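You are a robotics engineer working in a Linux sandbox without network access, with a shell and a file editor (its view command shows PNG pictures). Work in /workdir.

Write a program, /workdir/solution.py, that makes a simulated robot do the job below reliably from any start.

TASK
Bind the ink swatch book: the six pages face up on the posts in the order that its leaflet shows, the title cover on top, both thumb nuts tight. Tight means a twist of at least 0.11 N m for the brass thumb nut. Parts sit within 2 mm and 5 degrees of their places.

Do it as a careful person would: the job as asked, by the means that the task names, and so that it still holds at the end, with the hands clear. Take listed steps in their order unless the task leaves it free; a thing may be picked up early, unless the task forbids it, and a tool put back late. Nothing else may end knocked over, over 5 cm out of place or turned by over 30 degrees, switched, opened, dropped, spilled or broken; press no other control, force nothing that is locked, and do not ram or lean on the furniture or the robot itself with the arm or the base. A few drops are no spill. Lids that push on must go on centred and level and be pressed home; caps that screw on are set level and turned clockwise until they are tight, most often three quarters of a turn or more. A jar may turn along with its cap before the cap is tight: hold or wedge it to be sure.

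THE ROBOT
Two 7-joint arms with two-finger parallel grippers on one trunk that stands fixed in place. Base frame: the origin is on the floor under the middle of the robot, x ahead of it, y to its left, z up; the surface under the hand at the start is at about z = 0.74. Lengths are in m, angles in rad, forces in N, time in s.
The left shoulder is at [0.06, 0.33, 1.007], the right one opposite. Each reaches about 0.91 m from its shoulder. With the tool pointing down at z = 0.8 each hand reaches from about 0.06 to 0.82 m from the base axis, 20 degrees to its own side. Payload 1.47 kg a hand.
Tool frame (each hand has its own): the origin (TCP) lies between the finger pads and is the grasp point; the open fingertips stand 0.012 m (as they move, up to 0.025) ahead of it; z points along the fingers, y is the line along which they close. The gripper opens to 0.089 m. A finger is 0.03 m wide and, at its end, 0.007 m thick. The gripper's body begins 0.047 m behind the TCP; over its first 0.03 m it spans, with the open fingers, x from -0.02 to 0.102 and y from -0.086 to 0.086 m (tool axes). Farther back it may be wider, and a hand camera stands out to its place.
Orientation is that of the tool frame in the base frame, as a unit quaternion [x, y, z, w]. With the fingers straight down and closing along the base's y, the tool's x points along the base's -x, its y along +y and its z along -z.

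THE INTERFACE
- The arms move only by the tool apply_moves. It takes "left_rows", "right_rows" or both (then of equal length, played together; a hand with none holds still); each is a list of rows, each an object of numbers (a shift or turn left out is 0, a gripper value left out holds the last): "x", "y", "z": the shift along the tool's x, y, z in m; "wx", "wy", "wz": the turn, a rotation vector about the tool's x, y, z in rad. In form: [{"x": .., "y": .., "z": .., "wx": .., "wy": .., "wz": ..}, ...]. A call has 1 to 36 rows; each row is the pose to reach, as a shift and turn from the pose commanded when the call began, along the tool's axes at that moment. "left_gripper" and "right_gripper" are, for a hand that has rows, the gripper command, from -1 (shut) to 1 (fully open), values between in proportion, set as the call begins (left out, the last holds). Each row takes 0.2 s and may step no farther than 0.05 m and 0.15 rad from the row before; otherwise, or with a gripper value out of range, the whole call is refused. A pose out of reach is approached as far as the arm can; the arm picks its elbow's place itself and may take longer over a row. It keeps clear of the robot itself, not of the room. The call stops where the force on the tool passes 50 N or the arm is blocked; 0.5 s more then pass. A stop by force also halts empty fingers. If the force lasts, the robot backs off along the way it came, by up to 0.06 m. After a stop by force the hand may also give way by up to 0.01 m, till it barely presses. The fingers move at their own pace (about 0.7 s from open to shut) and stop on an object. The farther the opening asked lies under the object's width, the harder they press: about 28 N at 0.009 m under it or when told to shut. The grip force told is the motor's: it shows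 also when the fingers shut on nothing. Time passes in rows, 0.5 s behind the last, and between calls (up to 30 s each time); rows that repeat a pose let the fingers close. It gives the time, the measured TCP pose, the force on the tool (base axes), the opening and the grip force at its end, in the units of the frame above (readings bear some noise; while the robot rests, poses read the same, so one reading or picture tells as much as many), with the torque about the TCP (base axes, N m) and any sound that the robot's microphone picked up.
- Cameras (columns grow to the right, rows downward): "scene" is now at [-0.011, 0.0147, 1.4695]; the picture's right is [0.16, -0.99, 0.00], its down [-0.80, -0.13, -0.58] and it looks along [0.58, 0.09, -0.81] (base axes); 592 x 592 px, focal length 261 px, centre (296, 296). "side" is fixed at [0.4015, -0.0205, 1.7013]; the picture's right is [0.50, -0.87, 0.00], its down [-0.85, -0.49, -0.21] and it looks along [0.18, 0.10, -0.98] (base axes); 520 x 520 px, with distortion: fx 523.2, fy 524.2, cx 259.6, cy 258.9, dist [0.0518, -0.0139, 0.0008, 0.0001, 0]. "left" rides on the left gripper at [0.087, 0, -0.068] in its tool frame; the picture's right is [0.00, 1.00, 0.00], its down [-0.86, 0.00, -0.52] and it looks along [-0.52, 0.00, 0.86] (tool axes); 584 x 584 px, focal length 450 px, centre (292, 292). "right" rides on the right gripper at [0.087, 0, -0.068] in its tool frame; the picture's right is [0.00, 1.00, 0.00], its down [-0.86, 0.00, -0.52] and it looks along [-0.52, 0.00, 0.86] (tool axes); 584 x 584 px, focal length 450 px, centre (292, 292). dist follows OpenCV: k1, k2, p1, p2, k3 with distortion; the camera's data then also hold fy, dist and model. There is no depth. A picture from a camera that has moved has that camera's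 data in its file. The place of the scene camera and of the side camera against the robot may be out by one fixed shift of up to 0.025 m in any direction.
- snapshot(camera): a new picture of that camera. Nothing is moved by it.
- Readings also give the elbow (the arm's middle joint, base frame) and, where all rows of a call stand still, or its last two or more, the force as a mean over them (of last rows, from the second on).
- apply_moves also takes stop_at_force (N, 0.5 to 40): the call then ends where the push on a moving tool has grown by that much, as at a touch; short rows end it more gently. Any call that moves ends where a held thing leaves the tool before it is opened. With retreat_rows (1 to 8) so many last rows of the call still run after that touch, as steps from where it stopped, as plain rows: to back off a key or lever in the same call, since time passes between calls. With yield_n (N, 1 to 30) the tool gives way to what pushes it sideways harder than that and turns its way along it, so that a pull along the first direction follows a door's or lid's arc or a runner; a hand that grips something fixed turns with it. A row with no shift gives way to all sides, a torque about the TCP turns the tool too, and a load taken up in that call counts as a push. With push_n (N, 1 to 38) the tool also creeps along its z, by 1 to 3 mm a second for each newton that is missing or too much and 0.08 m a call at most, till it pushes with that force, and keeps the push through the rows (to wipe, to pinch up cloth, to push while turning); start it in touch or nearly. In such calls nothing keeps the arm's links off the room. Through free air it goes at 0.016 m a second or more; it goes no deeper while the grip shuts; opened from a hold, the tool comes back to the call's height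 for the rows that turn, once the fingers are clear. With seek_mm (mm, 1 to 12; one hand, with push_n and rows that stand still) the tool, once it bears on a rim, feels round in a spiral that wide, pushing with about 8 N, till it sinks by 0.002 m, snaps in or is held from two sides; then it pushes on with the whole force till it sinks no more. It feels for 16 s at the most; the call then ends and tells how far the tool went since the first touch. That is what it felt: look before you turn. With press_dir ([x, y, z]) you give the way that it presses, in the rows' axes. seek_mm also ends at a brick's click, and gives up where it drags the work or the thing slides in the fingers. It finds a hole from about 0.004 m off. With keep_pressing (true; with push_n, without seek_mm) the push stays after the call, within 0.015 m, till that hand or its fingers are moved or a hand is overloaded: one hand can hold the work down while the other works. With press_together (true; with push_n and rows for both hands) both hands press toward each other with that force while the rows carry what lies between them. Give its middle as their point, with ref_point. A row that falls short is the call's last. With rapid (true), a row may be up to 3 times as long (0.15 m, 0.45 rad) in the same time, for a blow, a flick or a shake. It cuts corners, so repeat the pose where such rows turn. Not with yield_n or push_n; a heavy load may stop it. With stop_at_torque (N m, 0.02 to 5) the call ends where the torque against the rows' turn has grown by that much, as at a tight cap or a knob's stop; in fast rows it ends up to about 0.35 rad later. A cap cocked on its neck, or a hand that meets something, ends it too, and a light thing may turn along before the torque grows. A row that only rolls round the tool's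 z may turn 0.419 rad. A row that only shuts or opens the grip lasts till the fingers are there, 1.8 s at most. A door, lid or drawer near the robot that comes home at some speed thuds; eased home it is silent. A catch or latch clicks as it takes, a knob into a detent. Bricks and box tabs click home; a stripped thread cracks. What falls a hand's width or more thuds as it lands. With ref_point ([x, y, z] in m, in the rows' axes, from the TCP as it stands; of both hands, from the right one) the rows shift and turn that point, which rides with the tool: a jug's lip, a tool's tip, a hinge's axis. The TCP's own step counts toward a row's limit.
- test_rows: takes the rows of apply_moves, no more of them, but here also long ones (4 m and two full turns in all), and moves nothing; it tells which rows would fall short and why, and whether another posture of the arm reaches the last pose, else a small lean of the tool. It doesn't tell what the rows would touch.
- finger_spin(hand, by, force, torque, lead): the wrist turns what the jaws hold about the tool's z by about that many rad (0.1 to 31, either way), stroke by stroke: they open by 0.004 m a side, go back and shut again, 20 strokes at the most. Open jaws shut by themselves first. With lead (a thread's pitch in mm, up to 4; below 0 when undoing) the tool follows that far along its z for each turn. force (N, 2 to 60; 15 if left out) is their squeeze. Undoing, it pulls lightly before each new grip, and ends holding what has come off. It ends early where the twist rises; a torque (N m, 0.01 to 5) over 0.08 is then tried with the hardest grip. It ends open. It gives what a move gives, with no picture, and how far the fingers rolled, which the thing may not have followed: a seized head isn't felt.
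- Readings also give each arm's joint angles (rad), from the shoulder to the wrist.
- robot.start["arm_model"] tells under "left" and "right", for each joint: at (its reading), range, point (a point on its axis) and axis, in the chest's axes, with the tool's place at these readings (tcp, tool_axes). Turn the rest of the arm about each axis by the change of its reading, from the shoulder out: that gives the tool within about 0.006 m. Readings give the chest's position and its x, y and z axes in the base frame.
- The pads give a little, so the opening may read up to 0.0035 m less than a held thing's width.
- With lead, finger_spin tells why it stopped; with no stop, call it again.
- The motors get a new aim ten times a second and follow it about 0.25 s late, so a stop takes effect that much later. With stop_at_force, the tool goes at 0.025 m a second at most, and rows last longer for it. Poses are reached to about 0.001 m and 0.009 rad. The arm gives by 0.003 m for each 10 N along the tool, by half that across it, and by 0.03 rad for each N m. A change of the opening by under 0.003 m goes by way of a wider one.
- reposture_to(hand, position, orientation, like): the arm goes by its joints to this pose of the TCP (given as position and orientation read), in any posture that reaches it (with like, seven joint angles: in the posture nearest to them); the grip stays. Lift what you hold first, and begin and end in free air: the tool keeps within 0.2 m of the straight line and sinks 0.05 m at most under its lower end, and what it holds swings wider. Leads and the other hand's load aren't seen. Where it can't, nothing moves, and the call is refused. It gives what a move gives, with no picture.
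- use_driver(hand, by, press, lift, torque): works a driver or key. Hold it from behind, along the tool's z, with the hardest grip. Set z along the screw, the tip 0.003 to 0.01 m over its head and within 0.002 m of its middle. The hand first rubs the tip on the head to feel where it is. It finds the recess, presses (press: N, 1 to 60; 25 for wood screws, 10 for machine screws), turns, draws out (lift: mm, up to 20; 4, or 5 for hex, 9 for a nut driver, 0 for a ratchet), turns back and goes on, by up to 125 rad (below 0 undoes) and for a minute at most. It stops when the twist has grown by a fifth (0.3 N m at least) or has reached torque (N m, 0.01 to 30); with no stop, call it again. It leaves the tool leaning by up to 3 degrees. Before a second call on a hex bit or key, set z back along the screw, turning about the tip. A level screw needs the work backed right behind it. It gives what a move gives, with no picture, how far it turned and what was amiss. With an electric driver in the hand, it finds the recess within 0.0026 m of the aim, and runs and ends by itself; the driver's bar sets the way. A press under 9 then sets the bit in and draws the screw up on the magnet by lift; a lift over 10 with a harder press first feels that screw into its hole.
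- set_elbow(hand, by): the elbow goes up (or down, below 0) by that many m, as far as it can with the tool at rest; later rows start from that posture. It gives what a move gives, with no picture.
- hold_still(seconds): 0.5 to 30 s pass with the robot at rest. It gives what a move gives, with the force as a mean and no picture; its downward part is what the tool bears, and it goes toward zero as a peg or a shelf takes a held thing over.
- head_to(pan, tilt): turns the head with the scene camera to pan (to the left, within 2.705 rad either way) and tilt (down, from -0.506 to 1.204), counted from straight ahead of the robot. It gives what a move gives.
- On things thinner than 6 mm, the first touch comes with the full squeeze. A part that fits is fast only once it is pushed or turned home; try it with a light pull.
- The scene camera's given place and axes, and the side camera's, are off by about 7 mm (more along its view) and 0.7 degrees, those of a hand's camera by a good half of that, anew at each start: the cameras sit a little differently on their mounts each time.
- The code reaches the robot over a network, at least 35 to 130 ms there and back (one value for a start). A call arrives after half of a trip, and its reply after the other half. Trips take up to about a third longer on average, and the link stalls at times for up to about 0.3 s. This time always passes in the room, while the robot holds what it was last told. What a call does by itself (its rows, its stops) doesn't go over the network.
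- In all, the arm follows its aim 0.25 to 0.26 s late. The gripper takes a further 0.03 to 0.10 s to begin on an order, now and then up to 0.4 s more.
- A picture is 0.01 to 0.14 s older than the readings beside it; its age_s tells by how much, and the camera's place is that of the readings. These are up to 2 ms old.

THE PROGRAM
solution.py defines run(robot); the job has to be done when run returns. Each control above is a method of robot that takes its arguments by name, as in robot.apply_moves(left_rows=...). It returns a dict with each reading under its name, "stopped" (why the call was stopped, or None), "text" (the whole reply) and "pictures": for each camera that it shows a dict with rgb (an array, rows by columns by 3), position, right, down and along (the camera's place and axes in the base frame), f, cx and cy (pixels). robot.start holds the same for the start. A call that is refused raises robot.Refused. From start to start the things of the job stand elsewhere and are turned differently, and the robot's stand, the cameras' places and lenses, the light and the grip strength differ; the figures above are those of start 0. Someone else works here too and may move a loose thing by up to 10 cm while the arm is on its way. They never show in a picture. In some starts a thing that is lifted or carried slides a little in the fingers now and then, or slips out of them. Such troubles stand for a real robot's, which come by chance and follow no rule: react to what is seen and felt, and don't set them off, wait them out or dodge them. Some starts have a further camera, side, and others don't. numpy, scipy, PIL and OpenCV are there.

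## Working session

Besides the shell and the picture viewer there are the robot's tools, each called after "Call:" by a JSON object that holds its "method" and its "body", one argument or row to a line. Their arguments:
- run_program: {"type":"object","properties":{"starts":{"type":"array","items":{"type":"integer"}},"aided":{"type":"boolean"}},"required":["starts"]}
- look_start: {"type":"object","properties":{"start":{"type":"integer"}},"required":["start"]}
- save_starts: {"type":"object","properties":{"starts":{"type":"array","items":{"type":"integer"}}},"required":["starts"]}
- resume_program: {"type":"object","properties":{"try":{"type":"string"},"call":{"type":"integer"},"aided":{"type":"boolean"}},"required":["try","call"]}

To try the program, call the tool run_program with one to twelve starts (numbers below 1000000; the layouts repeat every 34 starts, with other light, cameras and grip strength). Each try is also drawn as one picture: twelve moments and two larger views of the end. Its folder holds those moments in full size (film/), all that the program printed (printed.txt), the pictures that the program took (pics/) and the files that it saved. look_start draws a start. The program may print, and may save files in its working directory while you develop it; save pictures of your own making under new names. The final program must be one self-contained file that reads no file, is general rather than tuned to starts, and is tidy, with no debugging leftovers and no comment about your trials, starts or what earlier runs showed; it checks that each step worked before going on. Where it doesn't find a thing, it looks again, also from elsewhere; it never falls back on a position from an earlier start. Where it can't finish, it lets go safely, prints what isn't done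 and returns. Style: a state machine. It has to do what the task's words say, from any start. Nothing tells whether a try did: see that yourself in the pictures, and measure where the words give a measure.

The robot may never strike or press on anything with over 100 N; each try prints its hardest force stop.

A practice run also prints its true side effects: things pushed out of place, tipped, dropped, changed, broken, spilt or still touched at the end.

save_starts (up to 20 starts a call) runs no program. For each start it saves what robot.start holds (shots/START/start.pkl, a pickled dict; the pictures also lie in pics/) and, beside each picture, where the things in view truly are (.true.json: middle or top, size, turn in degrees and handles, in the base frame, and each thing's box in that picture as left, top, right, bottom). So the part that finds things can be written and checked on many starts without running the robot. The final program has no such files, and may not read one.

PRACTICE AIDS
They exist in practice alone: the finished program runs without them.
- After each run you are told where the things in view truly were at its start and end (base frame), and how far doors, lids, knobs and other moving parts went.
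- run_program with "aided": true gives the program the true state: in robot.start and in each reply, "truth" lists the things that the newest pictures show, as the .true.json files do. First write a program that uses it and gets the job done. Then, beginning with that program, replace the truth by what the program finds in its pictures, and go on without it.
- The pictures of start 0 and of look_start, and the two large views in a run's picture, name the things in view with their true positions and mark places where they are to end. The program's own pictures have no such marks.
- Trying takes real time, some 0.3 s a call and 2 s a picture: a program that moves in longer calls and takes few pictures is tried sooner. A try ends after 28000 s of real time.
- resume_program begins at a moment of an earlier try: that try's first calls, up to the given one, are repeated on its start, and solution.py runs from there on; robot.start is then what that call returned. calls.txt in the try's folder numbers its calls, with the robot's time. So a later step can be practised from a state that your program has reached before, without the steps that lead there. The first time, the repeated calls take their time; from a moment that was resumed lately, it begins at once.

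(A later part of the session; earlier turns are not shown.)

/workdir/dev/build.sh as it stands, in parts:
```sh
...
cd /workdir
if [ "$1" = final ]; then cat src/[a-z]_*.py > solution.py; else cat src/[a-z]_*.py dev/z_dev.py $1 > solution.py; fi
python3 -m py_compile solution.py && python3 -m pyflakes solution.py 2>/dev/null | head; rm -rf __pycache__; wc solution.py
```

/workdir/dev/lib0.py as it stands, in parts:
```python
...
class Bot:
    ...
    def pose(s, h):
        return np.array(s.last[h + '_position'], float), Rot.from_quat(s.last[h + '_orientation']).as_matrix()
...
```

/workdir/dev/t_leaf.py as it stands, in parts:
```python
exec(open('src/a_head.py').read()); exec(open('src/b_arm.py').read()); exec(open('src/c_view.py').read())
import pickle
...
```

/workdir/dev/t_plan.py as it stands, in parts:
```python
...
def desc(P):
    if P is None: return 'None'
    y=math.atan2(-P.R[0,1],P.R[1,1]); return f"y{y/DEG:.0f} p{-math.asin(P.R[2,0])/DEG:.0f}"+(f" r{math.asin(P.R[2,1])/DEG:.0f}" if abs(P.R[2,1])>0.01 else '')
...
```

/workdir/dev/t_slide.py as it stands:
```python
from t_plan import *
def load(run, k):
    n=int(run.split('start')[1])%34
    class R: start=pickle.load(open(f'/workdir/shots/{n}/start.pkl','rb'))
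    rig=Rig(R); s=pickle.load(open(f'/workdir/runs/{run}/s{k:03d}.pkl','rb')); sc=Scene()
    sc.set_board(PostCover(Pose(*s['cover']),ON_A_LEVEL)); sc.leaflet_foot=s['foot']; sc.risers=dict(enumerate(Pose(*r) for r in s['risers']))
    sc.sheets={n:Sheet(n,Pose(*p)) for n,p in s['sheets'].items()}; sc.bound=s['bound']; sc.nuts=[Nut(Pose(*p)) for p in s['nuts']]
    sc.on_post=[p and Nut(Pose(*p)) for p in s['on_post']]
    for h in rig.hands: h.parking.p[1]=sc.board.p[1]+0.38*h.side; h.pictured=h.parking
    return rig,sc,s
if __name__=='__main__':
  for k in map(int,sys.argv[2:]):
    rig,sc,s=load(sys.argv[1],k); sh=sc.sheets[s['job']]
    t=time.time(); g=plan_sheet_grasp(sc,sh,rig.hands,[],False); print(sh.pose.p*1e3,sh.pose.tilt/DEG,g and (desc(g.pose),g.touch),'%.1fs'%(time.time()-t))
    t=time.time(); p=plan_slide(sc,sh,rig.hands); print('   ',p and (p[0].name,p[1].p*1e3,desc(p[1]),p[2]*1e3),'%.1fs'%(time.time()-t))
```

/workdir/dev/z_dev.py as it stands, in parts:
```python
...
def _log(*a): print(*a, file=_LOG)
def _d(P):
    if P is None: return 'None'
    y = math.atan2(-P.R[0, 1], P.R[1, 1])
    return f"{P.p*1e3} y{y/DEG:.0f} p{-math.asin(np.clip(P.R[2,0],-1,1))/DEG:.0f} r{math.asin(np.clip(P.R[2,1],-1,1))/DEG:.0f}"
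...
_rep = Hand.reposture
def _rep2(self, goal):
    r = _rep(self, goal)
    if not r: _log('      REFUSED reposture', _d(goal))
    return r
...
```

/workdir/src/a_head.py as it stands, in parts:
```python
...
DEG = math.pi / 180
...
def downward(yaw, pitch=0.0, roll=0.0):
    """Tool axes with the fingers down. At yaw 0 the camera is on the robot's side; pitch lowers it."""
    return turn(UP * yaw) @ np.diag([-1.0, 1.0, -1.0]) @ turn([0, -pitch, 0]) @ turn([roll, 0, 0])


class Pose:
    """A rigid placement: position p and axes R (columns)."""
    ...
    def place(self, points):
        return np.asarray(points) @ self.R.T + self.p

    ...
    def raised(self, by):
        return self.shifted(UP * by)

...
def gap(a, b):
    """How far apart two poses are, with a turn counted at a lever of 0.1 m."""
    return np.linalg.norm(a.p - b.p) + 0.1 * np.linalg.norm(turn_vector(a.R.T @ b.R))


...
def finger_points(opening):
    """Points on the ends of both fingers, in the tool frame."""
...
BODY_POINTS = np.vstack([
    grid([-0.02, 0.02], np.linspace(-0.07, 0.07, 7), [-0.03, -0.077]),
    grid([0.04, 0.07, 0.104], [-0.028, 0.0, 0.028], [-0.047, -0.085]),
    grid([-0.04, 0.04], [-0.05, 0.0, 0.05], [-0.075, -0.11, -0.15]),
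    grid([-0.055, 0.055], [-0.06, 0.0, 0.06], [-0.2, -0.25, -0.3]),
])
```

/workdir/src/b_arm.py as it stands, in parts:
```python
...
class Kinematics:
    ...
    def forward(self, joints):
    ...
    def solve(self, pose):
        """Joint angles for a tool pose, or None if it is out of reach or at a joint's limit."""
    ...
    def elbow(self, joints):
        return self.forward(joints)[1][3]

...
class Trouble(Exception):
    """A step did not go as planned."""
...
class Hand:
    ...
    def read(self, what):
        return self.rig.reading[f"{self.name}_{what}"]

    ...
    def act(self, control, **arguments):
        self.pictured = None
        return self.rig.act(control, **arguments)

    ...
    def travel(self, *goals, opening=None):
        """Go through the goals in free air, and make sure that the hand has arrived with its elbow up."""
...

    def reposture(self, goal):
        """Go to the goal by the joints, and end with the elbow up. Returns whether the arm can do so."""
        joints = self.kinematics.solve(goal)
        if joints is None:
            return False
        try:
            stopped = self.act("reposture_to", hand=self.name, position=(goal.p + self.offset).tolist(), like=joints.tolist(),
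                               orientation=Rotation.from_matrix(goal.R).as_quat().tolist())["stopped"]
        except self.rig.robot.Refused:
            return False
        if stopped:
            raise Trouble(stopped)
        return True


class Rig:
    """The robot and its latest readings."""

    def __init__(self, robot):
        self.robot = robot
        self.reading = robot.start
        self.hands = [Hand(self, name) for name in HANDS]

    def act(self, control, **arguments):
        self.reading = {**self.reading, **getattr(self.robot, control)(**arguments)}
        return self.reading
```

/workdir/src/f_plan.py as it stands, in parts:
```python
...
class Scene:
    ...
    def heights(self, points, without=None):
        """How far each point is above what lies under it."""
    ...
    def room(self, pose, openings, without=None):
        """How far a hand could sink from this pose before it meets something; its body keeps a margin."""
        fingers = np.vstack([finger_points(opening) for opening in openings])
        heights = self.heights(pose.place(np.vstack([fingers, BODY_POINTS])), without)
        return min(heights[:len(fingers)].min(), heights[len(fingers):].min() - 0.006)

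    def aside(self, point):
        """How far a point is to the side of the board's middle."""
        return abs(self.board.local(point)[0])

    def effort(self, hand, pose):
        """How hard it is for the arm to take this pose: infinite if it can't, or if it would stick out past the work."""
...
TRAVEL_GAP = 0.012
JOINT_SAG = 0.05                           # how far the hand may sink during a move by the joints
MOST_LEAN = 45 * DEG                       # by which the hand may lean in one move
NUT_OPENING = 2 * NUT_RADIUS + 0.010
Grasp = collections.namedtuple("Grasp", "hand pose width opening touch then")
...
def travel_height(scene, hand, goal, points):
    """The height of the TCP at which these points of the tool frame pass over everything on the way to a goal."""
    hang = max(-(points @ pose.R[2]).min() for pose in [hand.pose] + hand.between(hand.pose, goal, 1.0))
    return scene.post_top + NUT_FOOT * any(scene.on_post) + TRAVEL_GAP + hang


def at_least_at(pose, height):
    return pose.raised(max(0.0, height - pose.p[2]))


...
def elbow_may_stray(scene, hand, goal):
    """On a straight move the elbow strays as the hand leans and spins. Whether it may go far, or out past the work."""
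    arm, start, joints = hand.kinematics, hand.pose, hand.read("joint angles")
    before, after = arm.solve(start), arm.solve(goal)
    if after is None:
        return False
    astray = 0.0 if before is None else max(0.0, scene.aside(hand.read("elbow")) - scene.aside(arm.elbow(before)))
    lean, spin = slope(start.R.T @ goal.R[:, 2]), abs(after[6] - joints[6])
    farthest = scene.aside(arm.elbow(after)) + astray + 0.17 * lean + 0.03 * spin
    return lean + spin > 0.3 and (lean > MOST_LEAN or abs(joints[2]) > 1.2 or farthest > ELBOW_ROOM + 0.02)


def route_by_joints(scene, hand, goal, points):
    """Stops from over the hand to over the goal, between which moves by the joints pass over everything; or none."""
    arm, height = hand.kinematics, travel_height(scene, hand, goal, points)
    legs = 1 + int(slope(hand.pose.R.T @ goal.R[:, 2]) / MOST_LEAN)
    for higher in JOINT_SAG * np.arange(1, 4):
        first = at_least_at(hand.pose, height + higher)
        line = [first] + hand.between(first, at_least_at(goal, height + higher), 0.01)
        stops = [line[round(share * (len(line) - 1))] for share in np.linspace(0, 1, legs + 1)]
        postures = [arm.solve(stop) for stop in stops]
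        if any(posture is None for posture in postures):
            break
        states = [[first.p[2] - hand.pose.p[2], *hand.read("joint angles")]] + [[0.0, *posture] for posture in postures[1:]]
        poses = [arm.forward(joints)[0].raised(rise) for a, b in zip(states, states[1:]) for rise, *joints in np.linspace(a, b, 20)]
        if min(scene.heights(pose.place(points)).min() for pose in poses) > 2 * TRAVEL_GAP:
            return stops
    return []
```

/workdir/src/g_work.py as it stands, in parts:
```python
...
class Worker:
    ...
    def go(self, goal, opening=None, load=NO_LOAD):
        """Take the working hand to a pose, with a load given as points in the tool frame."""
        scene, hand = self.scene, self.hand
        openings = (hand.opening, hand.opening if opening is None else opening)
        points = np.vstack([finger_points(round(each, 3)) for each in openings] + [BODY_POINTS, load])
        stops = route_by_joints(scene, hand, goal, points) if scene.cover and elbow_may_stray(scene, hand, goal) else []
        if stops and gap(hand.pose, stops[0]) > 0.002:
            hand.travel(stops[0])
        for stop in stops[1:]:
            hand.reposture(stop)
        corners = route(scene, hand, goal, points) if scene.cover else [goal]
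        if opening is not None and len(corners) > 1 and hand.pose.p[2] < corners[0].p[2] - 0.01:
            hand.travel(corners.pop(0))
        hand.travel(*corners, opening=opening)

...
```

```bash
cd /workdir && python3 - <<'E'
def sub(f,a,b):
    s=open(f).read(); assert s.count(a)==1,(f,a,s.count(a)); open(f,'w').write(s.replace(a,b))
s=open('src/f_plan.py').read()
i=s.index('def route_by_joints')
s=s[:i]+'''def route_by_joints(scene, hand, goal, points):
    """Poses over the hand and over the goal between which a move by the joints passes over everything, or None."""
    arm, height = hand.kinematics, travel_height(scene, hand, goal, points)
    for rises in sorted(itertools.product(JOINT_SAG * np.arange(1, 5), repeat=2), key=sum):
        first, last = (at_least_at(pose, height + rise) for pose, rise in zip((hand.pose, goal), rises))
        joints = arm.solve(last)
        if joints is not None and arm.solve(first) is not None:
            way = np.linspace([first.p[2] - hand.pose.p[2], *hand.read("joint angles")], [0.0, *joints], 24)
            if all(scene.heights(arm.forward(joints)[0].raised(rise).place(points)).min() > 2 * TRAVEL_GAP for rise, *joints in way):
                return first, last
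    return None
'''
open('src/f_plan.py','w').write(s)
E
cat > dev/t_joint.py <<'E'
from t_slide import *
rng=np.random.default_rng(0)
for run,k in (('021_start295',275),('021_start284',250),('021_start289',None)):
    if k is None: k=int(sorted(glob.glob(f'/workdir/runs/{run}/s*.pkl'))[-20][-7:-4])
    rig,sc,s=load(run,k)
    for hand in rig.hands:
        arm=hand.kinematics
        def rnd():
            while True:
                P=Pose(sc.board.place([rng.uniform(-.3,.3),rng.uniform(-.2,.13),0.05]),downward(rng.uniform(0,6.3),rng.choice([-70,-60,-40,0,0,15])*DEG))
                if sc.effort(hand,P)<1.5 and sc.room(P,(0.03,))>0.01: return P
        n=bad=0; sags=[]; els=[]; devs=[]; why=[]; oth=[]; t=time.time()
        while n<150:
            A,B=rnd(),rnd(); j=arm.solve(A); hand.pictured=A
            rig.reading={**rig.reading,f'{hand.name}_joint angles':j,f'{hand.name}_elbow':arm.elbow(j)}
            if not elbow_may_stray(sc,hand,B): continue
            n+=1; pts=np.vstack([finger_points(0.03),BODY_POINTS]); st=route_by_joints(sc,hand,B,pts)
            if not st: bad+=1; why.append((desc(A),A.p.round(2),desc(B),B.p.round(2))); continue
            J=np.linspace(arm.solve(st[0]),arm.solve(st[1]),25); P=np.array([arm.forward(q)[0].p for q in J])
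            sags.append(min(P[0,2],P[-1,2])-P[:,2].min()); els.append(max(sc.aside(arm.elbow(q)) for q in J)); devs.append(np.linalg.norm(P-np.linspace(P[0],P[-1],25),axis=1).max())
            oth.append(max(sc.aside(p) for p in P))
        print(run,hand.name,'none',bad,'/',n,'sag',np.percentile(sags,[50,90,99,100]).round(3),'el',np.max(els).round(3),'dev',np.percentile(devs,[50,99,100]).round(3),'tcp aside',max(oth).round(2),'%.2fs'%((time.time()-t)/n))
        for w in why[:3]: print('   ',*w)
E
cd dev && python3 t_joint.py
```

```text
021_start295 left none 9 / 150 sag [0.02 0.04 0.07 0.1 ] el 0.343 dev [0.05 0.19 0.2 ] tcp aside 0.42 0.03s
    y167 p-0 [ 0.66 -0.07  0.8 ] y-109 p-60 [0.72 0.23 0.8 ]
    y-155 p15 [0.71 0.21 0.8 ] y128 p-40 [0.56 0.09 0.8 ]
    y-55 p-0 [ 0.65 -0.08  0.8 ] y118 p-70 [ 0.74 -0.03  0.8 ]
021_start295 right none 10 / 150 sag [0.01 0.05 0.11 0.12] el 0.411 dev [0.05 0.19 0.2 ] tcp aside 0.35 0.03s
    y-132 p-70 [ 0.77 -0.1   0.8 ] y58 p15 [0.75 0.02 0.8 ]
    y13 p15 [0.5 0.1 0.8] y68 p-40 [ 0.63 -0.17  0.8 ]
    y46 p-0 [ 0.76 -0.16  0.8 ] y-55 p15 [ 0.71 -0.11  0.8 ]
021_start284 left none 3 / 150 sag [0.02 0.04 0.08 0.11] el 0.389 dev [0.05 0.19 0.2 ] tcp aside 0.34 0.03s
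    y-58 p-70 [0.45 0.09 0.8 ] y-32 p15 [0.47 0.16 0.8 ]
    y-165 p-40 [0.41 0.21 0.8 ] y-112 p15 [ 0.68 -0.05  0.8 ]
    y59 p-70 [ 0.42 -0.16  0.8 ] y-27 p-0 [ 0.58 -0.17  0.8 ]
021_start284 right none 5 / 150 sag [0.02 0.06 0.07 0.08] el 0.361 dev [0.06 0.22 0.23] tcp aside 0.31 0.03s
    y-47 p-40 [ 0.66 -0.13  0.8 ] y50 p-40 [ 0.54 -0.22  0.8 ]
    y-27 p-40 [ 0.62 -0.22  0.8 ] y15 p15 [0.45 0.11 0.8 ]
    y-137 p15 [0.6  0.04 0.8 ] y163 p-40 [ 0.56 -0.18  0.8 ]
021_start289 left none 0 / 150 sag [0.02 0.05 0.1  0.12] el 0.317 dev [0.05 0.21 0.29] tcp aside 0.34 0.03s
021_start289 right none 7 / 150 sag [0.02 0.06 0.1  0.12] el 0.458 dev [0.05 0.2  0.21] tcp aside 0.35 0.03s
    y140 p-0 [0.47 0.25 0.8 ] y3 p-70 [ 0.45 -0.12  0.8 ]
    y140 p-0 [0.54 0.2  0.8 ] y-42 p-60 [0.48 0.09 0.8 ]
    y-131 p-70 [ 0.67 -0.03  0.8 ] y-150 p-0 [0.64 0.08 0.8 ]
```

```bash
cd /workdir && python3 - <<'E'
def sub(f,a,b):
    s=open(f).read(); assert s.count(a)==1,(f,a,s.count(a)); open(f,'w').write(s.replace(a,b))
sub('src/f_plan.py','''    for rises in sorted(itertools.product(JOINT_SAG * np.arange(1, 5), repeat=2), key=sum):
        first, last = (at_least_at(pose, height + rise) for pose, rise in zip((hand.pose, goal), rises))
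        joints = arm.solve(last)
        if joints is not None and arm.solve(first) is not None:
            way = np.linspace([first.p[2] - hand.pose.p[2], *hand.read("joint angles")], [0.0, *joints], 24)
''','''    for rises in itertools.product(JOINT_SAG * np.array([1, 2, 3, 0]), repeat=2):
        first, last = (at_least_at(pose, height + rise) for pose, rise in zip((hand.pose, goal), rises))
        end = arm.solve(last)
        if end is not None and (rises[0] == 0 or arm.solve(first) is not None):
            way = np.linspace([first.p[2] - hand.pose.p[2], *hand.read("joint angles")], [0.0, *end], 24)
''')
s=open('src/b_arm.py').read()
i=s.index('    def reposture'); j=s.index('class Rig')
s=s[:i]+'''    def reposture(self, goal, legs=1):
        """Go to the goal by the joints, and end with the elbow up. Returns whether the arm can do so."""
        end = self.kinematics.solve(goal)
        if end is None:
            return False
        for joints in np.linspace(self.read("joint angles"), end, legs + 1)[1:]:
            pose = self.kinematics.forward(joints)[0]
            try:
                reading = self.act("reposture_to", hand=self.name, position=(pose.p + self.offset).tolist(),
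                                   orientation=Rotation.from_matrix(pose.R).as_quat().tolist(), like=joints.tolist())
            except self.rig.robot.Refused:
                return False
            if reading["stopped"]:
                raise Trouble(reading["stopped"])
        return True


'''+s[j:]
open('src/b_arm.py','w').write(s)
sub('src/g_work.py','''        stops = route_by_joints(scene, hand, goal, points) if scene.cover and elbow_may_stray(scene, hand, goal) else []
        if stops and gap(hand.pose, stops[0]) > 0.002:
            hand.travel(stops[0])
        for stop in stops[1:]:
            hand.reposture(stop)
''','''        ends = scene.cover and elbow_may_stray(scene, hand, goal) and route_by_joints(scene, hand, goal, points)
        if ends:
            if gap(hand.pose, ends[0]) > 0.002:
                hand.travel(ends[0])
            if not hand.reposture(ends[1]):
                hand.reposture(ends[1], legs=3)
''')
sub('src/f_plan.py','''MOST_LEAN = 45 * DEG                       # by which the hand may lean in one move
''','')
sub('src/f_plan.py','lean > MOST_LEAN or','lean > 45 * DEG or')
sub('dev/z_dev.py','''def _rep2(self, goal):
    r = _rep(self, goal)
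    if not r: _log('      REFUSED reposture', _d(goal))''','''def _rep2(self, goal, legs=1):
    r = _rep(self, goal, legs)
    if not r: _log('      REFUSED reposture', legs, _d(goal))''')
E
cd dev && python3 t_joint.py; cd ..; dev/build.sh dev/ex11.py
```

```text
  2330  13953 118998 solution.pyTraceback (most recent call last):
  File "/workdir/dev/t_joint.py", line 19, in <module>
    J=np.linspace(arm.solve(st[0]),arm.solve(st[1]),25); P=np.array([arm.forward(q)[0].p for q in J])
    delta = np.subtract(stop, start, dtype=type(dt))
TypeError: unsupported operand type(s) for -: 'float' and 'NoneType'
```

```bash
cd /workdir && ls && ls dev src && cat dev/build.sh && wc -l src/*.py solution.py && cat dev/ex11.py
```

```text
dev
pics
runs
shots
solution.py
src
start0
dev:
ba0.py
bias.py
brief.py
build.sh
cache_009_start12.pkl
cache_009_start18.pkl
cache_010_start37.pkl
cache_010_start41.pkl
cache_010_start44.pkl
cache_010_start48.pkl
cache_010_start49.pkl
cache_010_start55.pkl
cache_010_start57.pkl
cache_010_start60.pkl
cache_010_start62.pkl
cache_010_start63.pkl
cache_010_start64.pkl
cache_010_start65.pkl
data.py
elbows.py
ex1.py
ex10.py
ex11.py
ex2.py
ex3.py
ex4.py
ex5.py
ex6.py
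ex7.py
ex8.py
ex9.py
grasps.py
kin.py
lib0.py
lib1.py
lib2.py
losses.py
m1.png
m2.png
meas.py
mont.py
moved.py
off.py
pushes.py
recs.py
resume.json
resume.py
snaps.py
sum.py
summ.py
t_cal.py
t_dim.py
t_drift.py
t_drift2.py
t_find.py
t_joint.py
t_lay.py
t_leaf.py
t_nut.py
t_plan.py
t_posts.py
t_push.py
t_reach.py
t_slide.py
t_steep.py
t_steep2.py
t_wall.py
x0.npy
z_dev.py

src:
a_head.py
b_arm.py
c_view.py
d_sheet.py
e_nut.py
f_plan.py
g_work.py
h_binder.py
#!/bin/bash
cd /workdir
if [ "$1" = final ]; then cat src/[a-z]_*.py > solution.py; else cat src/[a-z]_*.py dev/z_dev.py $1 > solution.py; fi
python3 -m py_compile solution.py && python3 -m pyflakes solution.py 2>/dev/null | head; rm -rf __pycache__; wc solution.py
   189 src/a_head.py
   223 src/b_arm.py
   258 src/c_view.py
   183 src/d_sheet.py
   102 src/e_nut.py
   502 src/f_plan.py
   166 src/g_work.py
   552 src/h_binder.py
  2330 solution.py
  4505 total
# drop sheets (by chance) and nuts once on purpose; shift the believed posts once
_thread = Binder.thread_sheet
_dropped = set()
def _rng(self): return np.random.default_rng(int(abs(self.hand.pose.p).sum() * 1e7))
def _thread2(self):
    if self.job in _dropped: return _thread(self)
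    _dropped.add(self.job)
    rng = _rng(self)
    scene, hand = self.scene, self.hand
    if 'shift' not in _dropped and rng.random() < 0.05:
        _dropped.add('shift'); by = rng.uniform(0.002, 0.005) * heading(rng.uniform(0, 6.3))
        _log('      SHIFT', by * 1e3); scene.cover.pose = scene.cover.pose.shifted(by)
        return _thread(self)
    seat = threading_pose(scene, hand, self.job, self.grip, self.width)[1]
    if seat is None or rng.random() < 0.45: return _thread(self)
    holes = HOLES - UP * sheet_size(self.job)[2]
    above = seat.raised(scene.post_top + TRAVEL_GAP - (seat @ self.grip).place(holes)[:, 2].min())
    if rng.random() < 0.4:
        at = above.nudged(np.r_[rng.normal(0, 0.007, 2), 0, 0, 0, rng.normal(0, 0.06)])
    else:
        poses = hand.between(Pose([*hand.pose.p[:2], above.p[2]], hand.pose.R), above, 0.005)
        at = poses[int(rng.uniform(0.05, 0.97) * len(poses))]
    self.go(at, load=self.sheet_load())
    hand.set_opening(self.width + 0.008)
    raise Trouble("dropped on purpose")
Binder.thread_sheet = _thread2
_set = Binder.set_nut
def _set2(self):
    if (self.job, 2) in _dropped: return _set(self)
    _dropped.add((self.job, 2) if self.job in _dropped else self.job)
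    rng = _rng(self); scene, hand = self.scene, self.hand
    pose = nut_on_post_pose(scene, hand, self.job, self.grip, -0.2 * NUT_SLIDE)[1]
    if pose is None: return _set(self)
    above = pose.raised(TRAVEL_GAP)
    if rng.random() < 0.55:
        at = above.shifted(np.r_[rng.normal(0, 0.012, 2), 0])
    else:
        poses = hand.between(Pose([*hand.pose.p[:2], above.p[2]], hand.pose.R), above, 0.005)
        at = poses[int(rng.uniform(0.05, 0.97) * len(poses))]
    self.go(at, load=self.nut_load())
    hand.set_opening(self.width + 0.008)
    raise Trouble("dropped on purpose")
Binder.set_nut = _set2
```

```bash
cd /workdir && cat src/a_head.py src/b_arm.py
```

```text
"""Bind the ink swatch book: six pages in the leaflet's order, the title cover, two thumb nuts.

The hand cameras are calibrated on the pages, every part is located by fitting its known shape to
pictures, and a state machine (class Binder) takes the parts one by one and checks each step.
Lengths are in m and angles in rad unless a name says otherwise.
"""
import collections
import enum
import functools
import itertools
import math

import cv2
import numpy as np
from scipy.ndimage import maximum_filter1d
from scipy.spatial.transform import Rotation

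# ---------------------------------------------------------------- the kit
PAGE_SIZE = (0.096, 0.052, 0.0024)
COVER_SIZE = (0.100, 0.056, 0.003)
BOARD_SIZE = (0.66, 0.25, 0.012)
BOARD_OFFSET = 0.035                       # from the nest to the board's middle, toward the posts
RISER_SIZE = (0.062, 0.022, 0.008)         # the block on which a sheet is laid out
HOLES = np.array([[-0.032, 0.017, 0.0], [0.032, 0.017, 0.0]])
HOLE_RADIUS = 0.003
POST_HEIGHT, POST_RADIUS, POST_TIP_RADIUS = 0.027, 0.00235, 0.0017
NEST_WALL, NEST_ARM = 0.0086, 0.024        # the corner blocks round the back cover
SWATCHES = [(0.00473, -0.02006, 0.01640, 0.00269, 0.25),                  # x0, y0, x1, y1, share of white
            (0.01816, -0.02006, 0.02987, 0.00269, 0.50),
            (0.03157, -0.02006, 0.04337, 0.00269, 0.75)]
LABEL = (-0.0337, -0.021, 0.0337, 0.004)
INKS = ("red", "green", "teal", "blue", "purple", "black")
INK_HUES = (354, 125, 184, 216, 267)       # degrees; black has none
TITLE = "title"
LEAFLET_LEAN = math.radians(33)
NUT_RADIUS, NUT_DISC = 0.010, 0.008        # the knurled disc
NUT_FOOT = 0.007                           # from the middle of the disc down to the end of the collar
NUT_SOLIDS = ((0.0095, -0.0037, 0.0037), (0.0064, -0.0066, -0.0037))      # radius and z span between the chamfers
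BORE_RADIUS = 0.0028
NUT_SLIDE = 0.0045                         # how far it slides down a post before the thread begins
THREAD_PITCH_MM = 0.8
NUT_TORQUE = 0.16                          # N m, safely over the 0.11 that counts as tight

# ---------------------------------------------------------------- the robot
HANDS = ("left", "right")
TABLE_GUESS = 0.74
PARKING = np.array([0.56, 0.30, 0.97])     # for the left hand; far enough out for the upper arm to lean forward
MAX_OPENING = 0.089
FINGER_WIDTH, FINGER_THICKNESS = 0.030, 0.007
CAMERA_PLACE = np.array([0.087, 0.0, -0.068])
CAMERA_TILT = math.atan2(0.517, 0.856)
CAMERA_AXES = np.array([[0.0, -math.cos(CAMERA_TILT), -math.sin(CAMERA_TILT)],
                        [1.0, 0.0, 0.0],
                        [0.0, -math.sin(CAMERA_TILT), math.cos(CAMERA_TILT)]])
UP = np.array([0.0, 0.0, 1.0])
DEG = math.pi / 180


# ---------------------------------------------------------------- geometry
def wrap(angle):
    return (angle + math.pi) % (2 * math.pi) - math.pi


def unit(v):
    return v / np.maximum(np.linalg.norm(v, axis=-1, keepdims=True), 1e-12)


def turn(vector):
    return cv2.Rodrigues(np.asarray(vector, float))[0]


def turn_vector(R):
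    return Rotation.from_matrix(R).as_rotvec()


def swing(a, b):
    """The shortest rotation that takes the direction a to b."""
    axis = np.cross(a, b)
    return turn(unit(axis) * math.atan2(np.linalg.norm(axis), float(a @ b)))


def upright_along(axis):
    """Axes whose z is the given unit vector."""
    return turn(UP * math.atan2(axis[1], axis[0])) @ turn([0, slope(axis), 0])


def slope(direction):
    """The angle between a unit vector and the vertical."""
    return math.acos(np.clip(direction[2], -1, 1))


def heading(angle):
    return np.array([math.cos(angle), math.sin(angle), 0.0])


def downward(yaw, pitch=0.0, roll=0.0):
    """Tool axes with the fingers down. At yaw 0 the camera is on the robot's side; pitch lowers it."""
    return turn(UP * yaw) @ np.diag([-1.0, 1.0, -1.0]) @ turn([0, -pitch, 0]) @ turn([roll, 0, 0])


class Pose:
    """A rigid placement: position p and axes R (columns)."""

    def __init__(self, p, R=None):
        self.p = np.array(p, float)
        self.R = np.eye(3) if R is None else np.array(R, float)

    def __matmul__(self, other):
        return Pose(self.p + self.R @ other.p, self.R @ other.R)

    def inverse(self):
        return Pose(-self.R.T @ self.p, self.R.T)

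    def place(self, points):
        return np.asarray(points) @ self.R.T + self.p

    def local(self, points):
        return (np.asarray(points) - self.p) @ self.R

    def shifted(self, by):
        return Pose(self.p + by, self.R)

    def raised(self, by):
        return self.shifted(UP * by)

    def nudged(self, step):
        """Shifted by step[:3] and turned by step[3:6] about its own origin, in its parent's axes."""
        return Pose(self.p + step[:3], turn(step[3:6]) @ self.R)

    @property
    def yaw(self):
        return math.atan2(self.R[1, 0], self.R[0, 0])

    @property
    def tilt(self):
        return slope(self.R[:, 2])


def level(p, yaw=0.0):
    return Pose(p, turn(UP * yaw))


def gap(a, b):
    """How far apart two poses are, with a turn counted at a lever of 0.1 m."""
    return np.linalg.norm(a.p - b.p) + 0.1 * np.linalg.norm(turn_vector(a.R.T @ b.R))


MOUNT = Pose(CAMERA_PLACE, CAMERA_AXES)


def aim(target, distance, R):
    """The tool pose with these axes whose camera looks at the target from that distance."""
    return Pose(target - R @ (distance * CAMERA_AXES[:, 2] + CAMERA_PLACE), R)


def tip_reach(opening):
    """How far the fingertips stand ahead of the TCP."""
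    return float(np.interp(opening, [0, 0.02, 0.035, 0.052, 0.06, 0.07, 0.089],
                           [0.0244, 0.0253, 0.0246, 0.0228, 0.0212, 0.0186, 0.0123]))


def sheet_size(name):
    return COVER_SIZE if name == TITLE else PAGE_SIZE


def grid(xs, ys, zs):
    return np.array(list(itertools.product(xs, ys, zs)), float)


@functools.lru_cache(maxsize=64)
def finger_points(opening):
    """Points on the ends of both fingers, in the tool frame."""
    tip, inner = tip_reach(opening), opening / 2
    across = np.linspace(-FINGER_WIDTH / 2, FINGER_WIDTH / 2, 11)
    ends = grid(across, inner + np.linspace(0, FINGER_THICKNESS, 3), [tip])
    sides = grid(across[[0, 5, 10]], [inner, inner + FINGER_THICKNESS], tip - np.array([0.004, 0.008, 0.016, 0.023, 0.03]))
    backs = grid(across[[2, 5, 8]], [inner + 0.012], tip - np.array([0.016, 0.03]))
    one = np.vstack([ends, sides, backs])
    return np.vstack([one, one * [1, -1, 1]])


BODY_POINTS = np.vstack([
    grid([-0.02, 0.02], np.linspace(-0.07, 0.07, 7), [-0.03, -0.077]),
    grid([0.04, 0.07, 0.104], [-0.028, 0.0, 0.028], [-0.047, -0.085]),
    grid([-0.04, 0.04], [-0.05, 0.0, 0.05], [-0.075, -0.11, -0.15]),
    grid([-0.055, 0.055], [-0.06, 0.0, 0.06], [-0.2, -0.25, -0.3]),
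])




# ---------------------------------------------------------------- the arms
class Kinematics:
    """One arm's chain, solved with the elbow up in the plane through shoulder and wrist."""

    def __init__(self, model, chest):
        self.at = np.array(model["at"], float)
        self.limits = np.array(model["range"], float)
        self.points = chest.place(model["point"])
        self.axes = unit(np.array(model["axis"], float)) @ chest.R.T
        self.tool = chest @ Pose(model["tcp"], np.array(model["tool_axes"], float).T)
        self.shoulder = self.points[0]
        self.sign = np.sign(self.axes[0, 2])
        self.wrist_back = float(self.tool.R[:, 2] @ (self.tool.p - self.points[5]))
        self.straight = min(np.linspace(0, 1, 101), key=lambda q: -np.linalg.norm(
            self.forward([0, 0, 0, q, 0, 0, 0])[1][5] - self.shoulder))

    def forward(self, joints):
        moved, points, axes = Pose(np.zeros(3)), [], []
        for point, axis, angle in zip(self.points, self.axes, np.asarray(joints) - self.at):
            points.append(moved.place(point))
            axes.append(moved.R @ axis)
            R = turn(axis * angle)
            moved = moved @ Pose(point - R @ point, R)
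        return moved @ self.tool, np.array(points), np.array(axes)

    def azimuth(self, pose):
        wrist = pose.p - self.wrist_back * pose.R[:, 2] - self.shoulder
        return math.atan2(wrist[1], wrist[0])

    def solve(self, pose):
        """Joint angles for a tool pose, or None if it is out of reach or at a joint's limit."""
        if np.linalg.norm(pose.p - self.wrist_back * pose.R[:, 2] - self.shoulder) > 0.73:
            return None
        azimuth = self.azimuth(pose)
        joints = np.array([self.sign * azimuth, 0.5, 0, 1.6, 0, 1.0, self.sign * wrap(azimuth - pose.yaw)])
        free = [0, 1, 3, 4, 5, 6]
        for _ in range(25):
            tool, points, axes = self.forward(joints)
            error = np.r_[pose.p - tool.p, 0.3 * cv2.Rodrigues(pose.R @ tool.R.T)[0].ravel()]
            if np.linalg.norm(error) < 2e-4:
                joints[6] = wrap(joints[6])
                inside = np.all((joints > self.limits[:, 0] + 0.2) & (joints < self.limits[:, 1] - 0.2))
                return joints if inside and joints[3] > self.straight + 0.2 else None
            J = np.r_[np.cross(axes, tool.p - points).T, 0.3 * axes.T][:, free]
            step = np.linalg.solve(J.T @ J + 1e-4 * np.eye(6), J.T @ error)
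            joints[free] += step * min(1.0, 0.5 / np.abs(step).max())
        return None

    def elbow(self, joints):
        return self.forward(joints)[1][3]

    def strain(self, joints):
        """0 for an easy posture, about 1 for one that is stretched or near a limit or a singularity."""
        return (max(0.0, 1 - (joints[3] - self.straight - 0.2) / 0.35) + max(0.0, 1 - abs(joints[5]) / 0.4)
                + max(0.0, abs(joints[6]) - 2.5) + max(0.0, abs(joints[4]) - 1.6))


class Trouble(Exception):
    """A step did not go as planned."""


class Stuck(Trouble):
    """The arm did not get where it was sent."""


class Hand:
    """Moves and pictures of one hand. Poses are kept in the frame in which its camera reports."""

    def __init__(self, rig, name):
        self.rig, self.name = rig, name
        start = rig.reading
        chest = Pose(start["chest position"], np.array(start["chest axes"], float).T)
        self.kinematics = Kinematics(start["arm_model"][name], chest)
        self.mount_error = Pose(np.zeros(3))
        self.frame_error = np.zeros(3)
        self.offset = np.zeros(3)
        self.pictured = None
        self.side = np.sign(self.kinematics.shoulder[1])
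        self.parking = Pose(PARKING * [1, self.side, 1], downward(math.pi))

    @property
    def other(self):
        return next(hand for hand in self.rig.hands if hand is not self)

    def read(self, what):
        return self.rig.reading[f"{self.name}_{what}"]

    @property
    def opening(self):
        return self.read("opening")

    @property
    def pose(self):
        if self.pictured is not None:
            return self.pictured
        return Pose(self.read("position") - self.offset, Rotation.from_quat(self.read("orientation")).as_matrix())

    def look(self):
        view = View(self.rig.robot.snapshot(camera=self.name)["pictures"][self.name], self)
        self.pictured = view.tool
        self.offset += 0.4 * (self.read("position") - self.pictured.p - self.offset)
        return view

    def shift_frame(self, by):
        self.frame_error, self.offset, self.pictured = self.frame_error + by, self.offset - by, None

    def act(self, control, **arguments):
        self.pictured = None
        return self.rig.act(control, **arguments)

    def play(self, poses, opening=None, **options):
        """Run through the poses, one a row. Returns why the move was stopped, or None."""
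        start, rows = self.pose, []
        for pose in poses:
            row = np.r_[start.local(pose.p), turn_vector(start.R.T @ pose.R)]
            rows.append(dict(zip(("x", "y", "z", "wx", "wy", "wz"), row.tolist())))
        options[f"{self.name}_rows"] = rows
        if opening is not None:
            options[f"{self.name}_gripper"] = float(np.clip(2 * opening / MAX_OPENING - 1, -1, 1))
        return self.act("apply_moves", **options)["stopped"]

    def spin_and_lean(self, pose):
        """Split an orientation into a lean and a yaw that is counted within the last joint's range."""
        lean, middle = swing(-UP, pose.R[:, 2]), self.kinematics.azimuth(pose) + math.pi
        if np.linalg.norm(pose.p[:2] - self.pose.p[:2]) < 0.02 and np.trace(pose.R.T @ self.pose.R) > 2.99:
            middle -= self.kinematics.sign * self.read("joint angles")[6]
        upright = lean.T @ pose.R
        return middle + wrap(math.atan2(-upright[1, 0], -upright[0, 0]) - middle), turn_vector(lean)

    def between(self, start, goal, step):
        """Poses along a straight line; the hand turns the way that the last joint allows."""
        (yaw0, lean0), (yaw1, lean1) = self.spin_and_lean(start), self.spin_and_lean(goal)

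        def poses(count):
            return [Pose(start.p + t * (goal.p - start.p), turn(lean0 + t * (lean1 - lean0)) @ downward(yaw0 + t * (yaw1 - yaw0)))
                    for t in np.arange(count + 1) / count]
        rough = poses(8)
        angle = 8 * max(np.linalg.norm(turn_vector(a.R.T @ b.R)) for a, b in zip(rough, rough[1:]))
        return poses(max(1, math.ceil(np.linalg.norm(goal.p - start.p) / step), math.ceil(angle / 0.135)))[1:]

    def move(self, *goals, step=0.04, settle=1, opening=None, **options):
        """Go through the goals on straight lines. Returns why the move was stopped, or None."""
        poses = [self.pose]
        for goal in goals:
            poses += self.between(poses[-1], goal, step)
        poses = poses[1:] + [poses[-1]] * settle
        while poses:
            start = self.pose
            count = next((i for i, pose in enumerate(poses[:36])
                          if np.linalg.norm(turn_vector(start.R.T @ pose.R)) > 2.8), 36)
            if np.linalg.norm(poses[0].p - start.p) > 0.049 or np.linalg.norm(turn_vector(start.R.T @ poses[0].R)) > 0.148:
                raise Stuck("the arm fell short of its way")
            stopped = self.play(poses[:count], opening, **options)
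            if stopped:
                return stopped
            poses, opening = poses[count:], None
        return None

    def travel(self, *goals, opening=None):
        """Go through the goals in free air, and make sure that the hand has arrived with its elbow up."""
        goal, stopped = goals[-1], self.move(*goals, opening=opening)
        if stopped:
            raise Trouble(stopped)
        joints = self.kinematics.solve(goal)
        if joints is not None:
            elbow = self.kinematics.elbow(joints)
            if np.linalg.norm(self.read("elbow") - elbow) > 0.08:
                self.act("set_elbow", hand=self.name, by=float(max(0.005, elbow[2] - self.read("elbow")[2])))
        for _ in range(2):
            if gap(self.pose, goal) < 0.005:
                return
            stopped = self.move(goal)
            if stopped:
                raise Trouble(stopped)
        if gap(self.pose, goal) > 0.02:
            raise Stuck("the arm does not get to its place")

    def lower(self, goal, force, gently=0.006):
        """Go straight to the goal, the last part slowly, and stop at a touch. Returns why it stopped, or None."""
        start = self.pose
        length = np.linalg.norm(goal.p - start.p)
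        brake = Pose(goal.p + (start.p - goal.p) * min(1.0, gently / max(length, 1e-6)), goal.R)
        poses = self.between(start, brake, 0.005) + self.between(brake, goal, max(0.0012, gently / 16))
        return self.play(poses + [goal], stop_at_force=force)

    def holds(self, width):
        return self.read("grip_force") > 5 and abs(self.opening - width) < 0.005

    def set_opening(self, opening, **options):
        return self.play([self.pose], opening, **options)

    def reposture(self, goal, legs=1):
        """Go to the goal by the joints, and end with the elbow up. Returns whether the arm can do so."""
        end = self.kinematics.solve(goal)
        if end is None:
            return False
        for joints in np.linspace(self.read("joint angles"), end, legs + 1)[1:]:
            pose = self.kinematics.forward(joints)[0]
            try:
                reading = self.act("reposture_to", hand=self.name, position=(pose.p + self.offset).tolist(),
                                   orientation=Rotation.from_matrix(pose.R).as_quat().tolist(), like=joints.tolist())
            except self.rig.robot.Refused:
                return False
            if reading["stopped"]:
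                raise Trouble(reading["stopped"])
        return True


class Rig:
    """The robot and its latest readings."""

    def __init__(self, robot):
        self.robot = robot
        self.reading = robot.start
        self.hands = [Hand(self, name) for name in HANDS]

    def act(self, control, **arguments):
        self.reading = {**self.reading, **getattr(self.robot, control)(**arguments)}
        return self.reading
```

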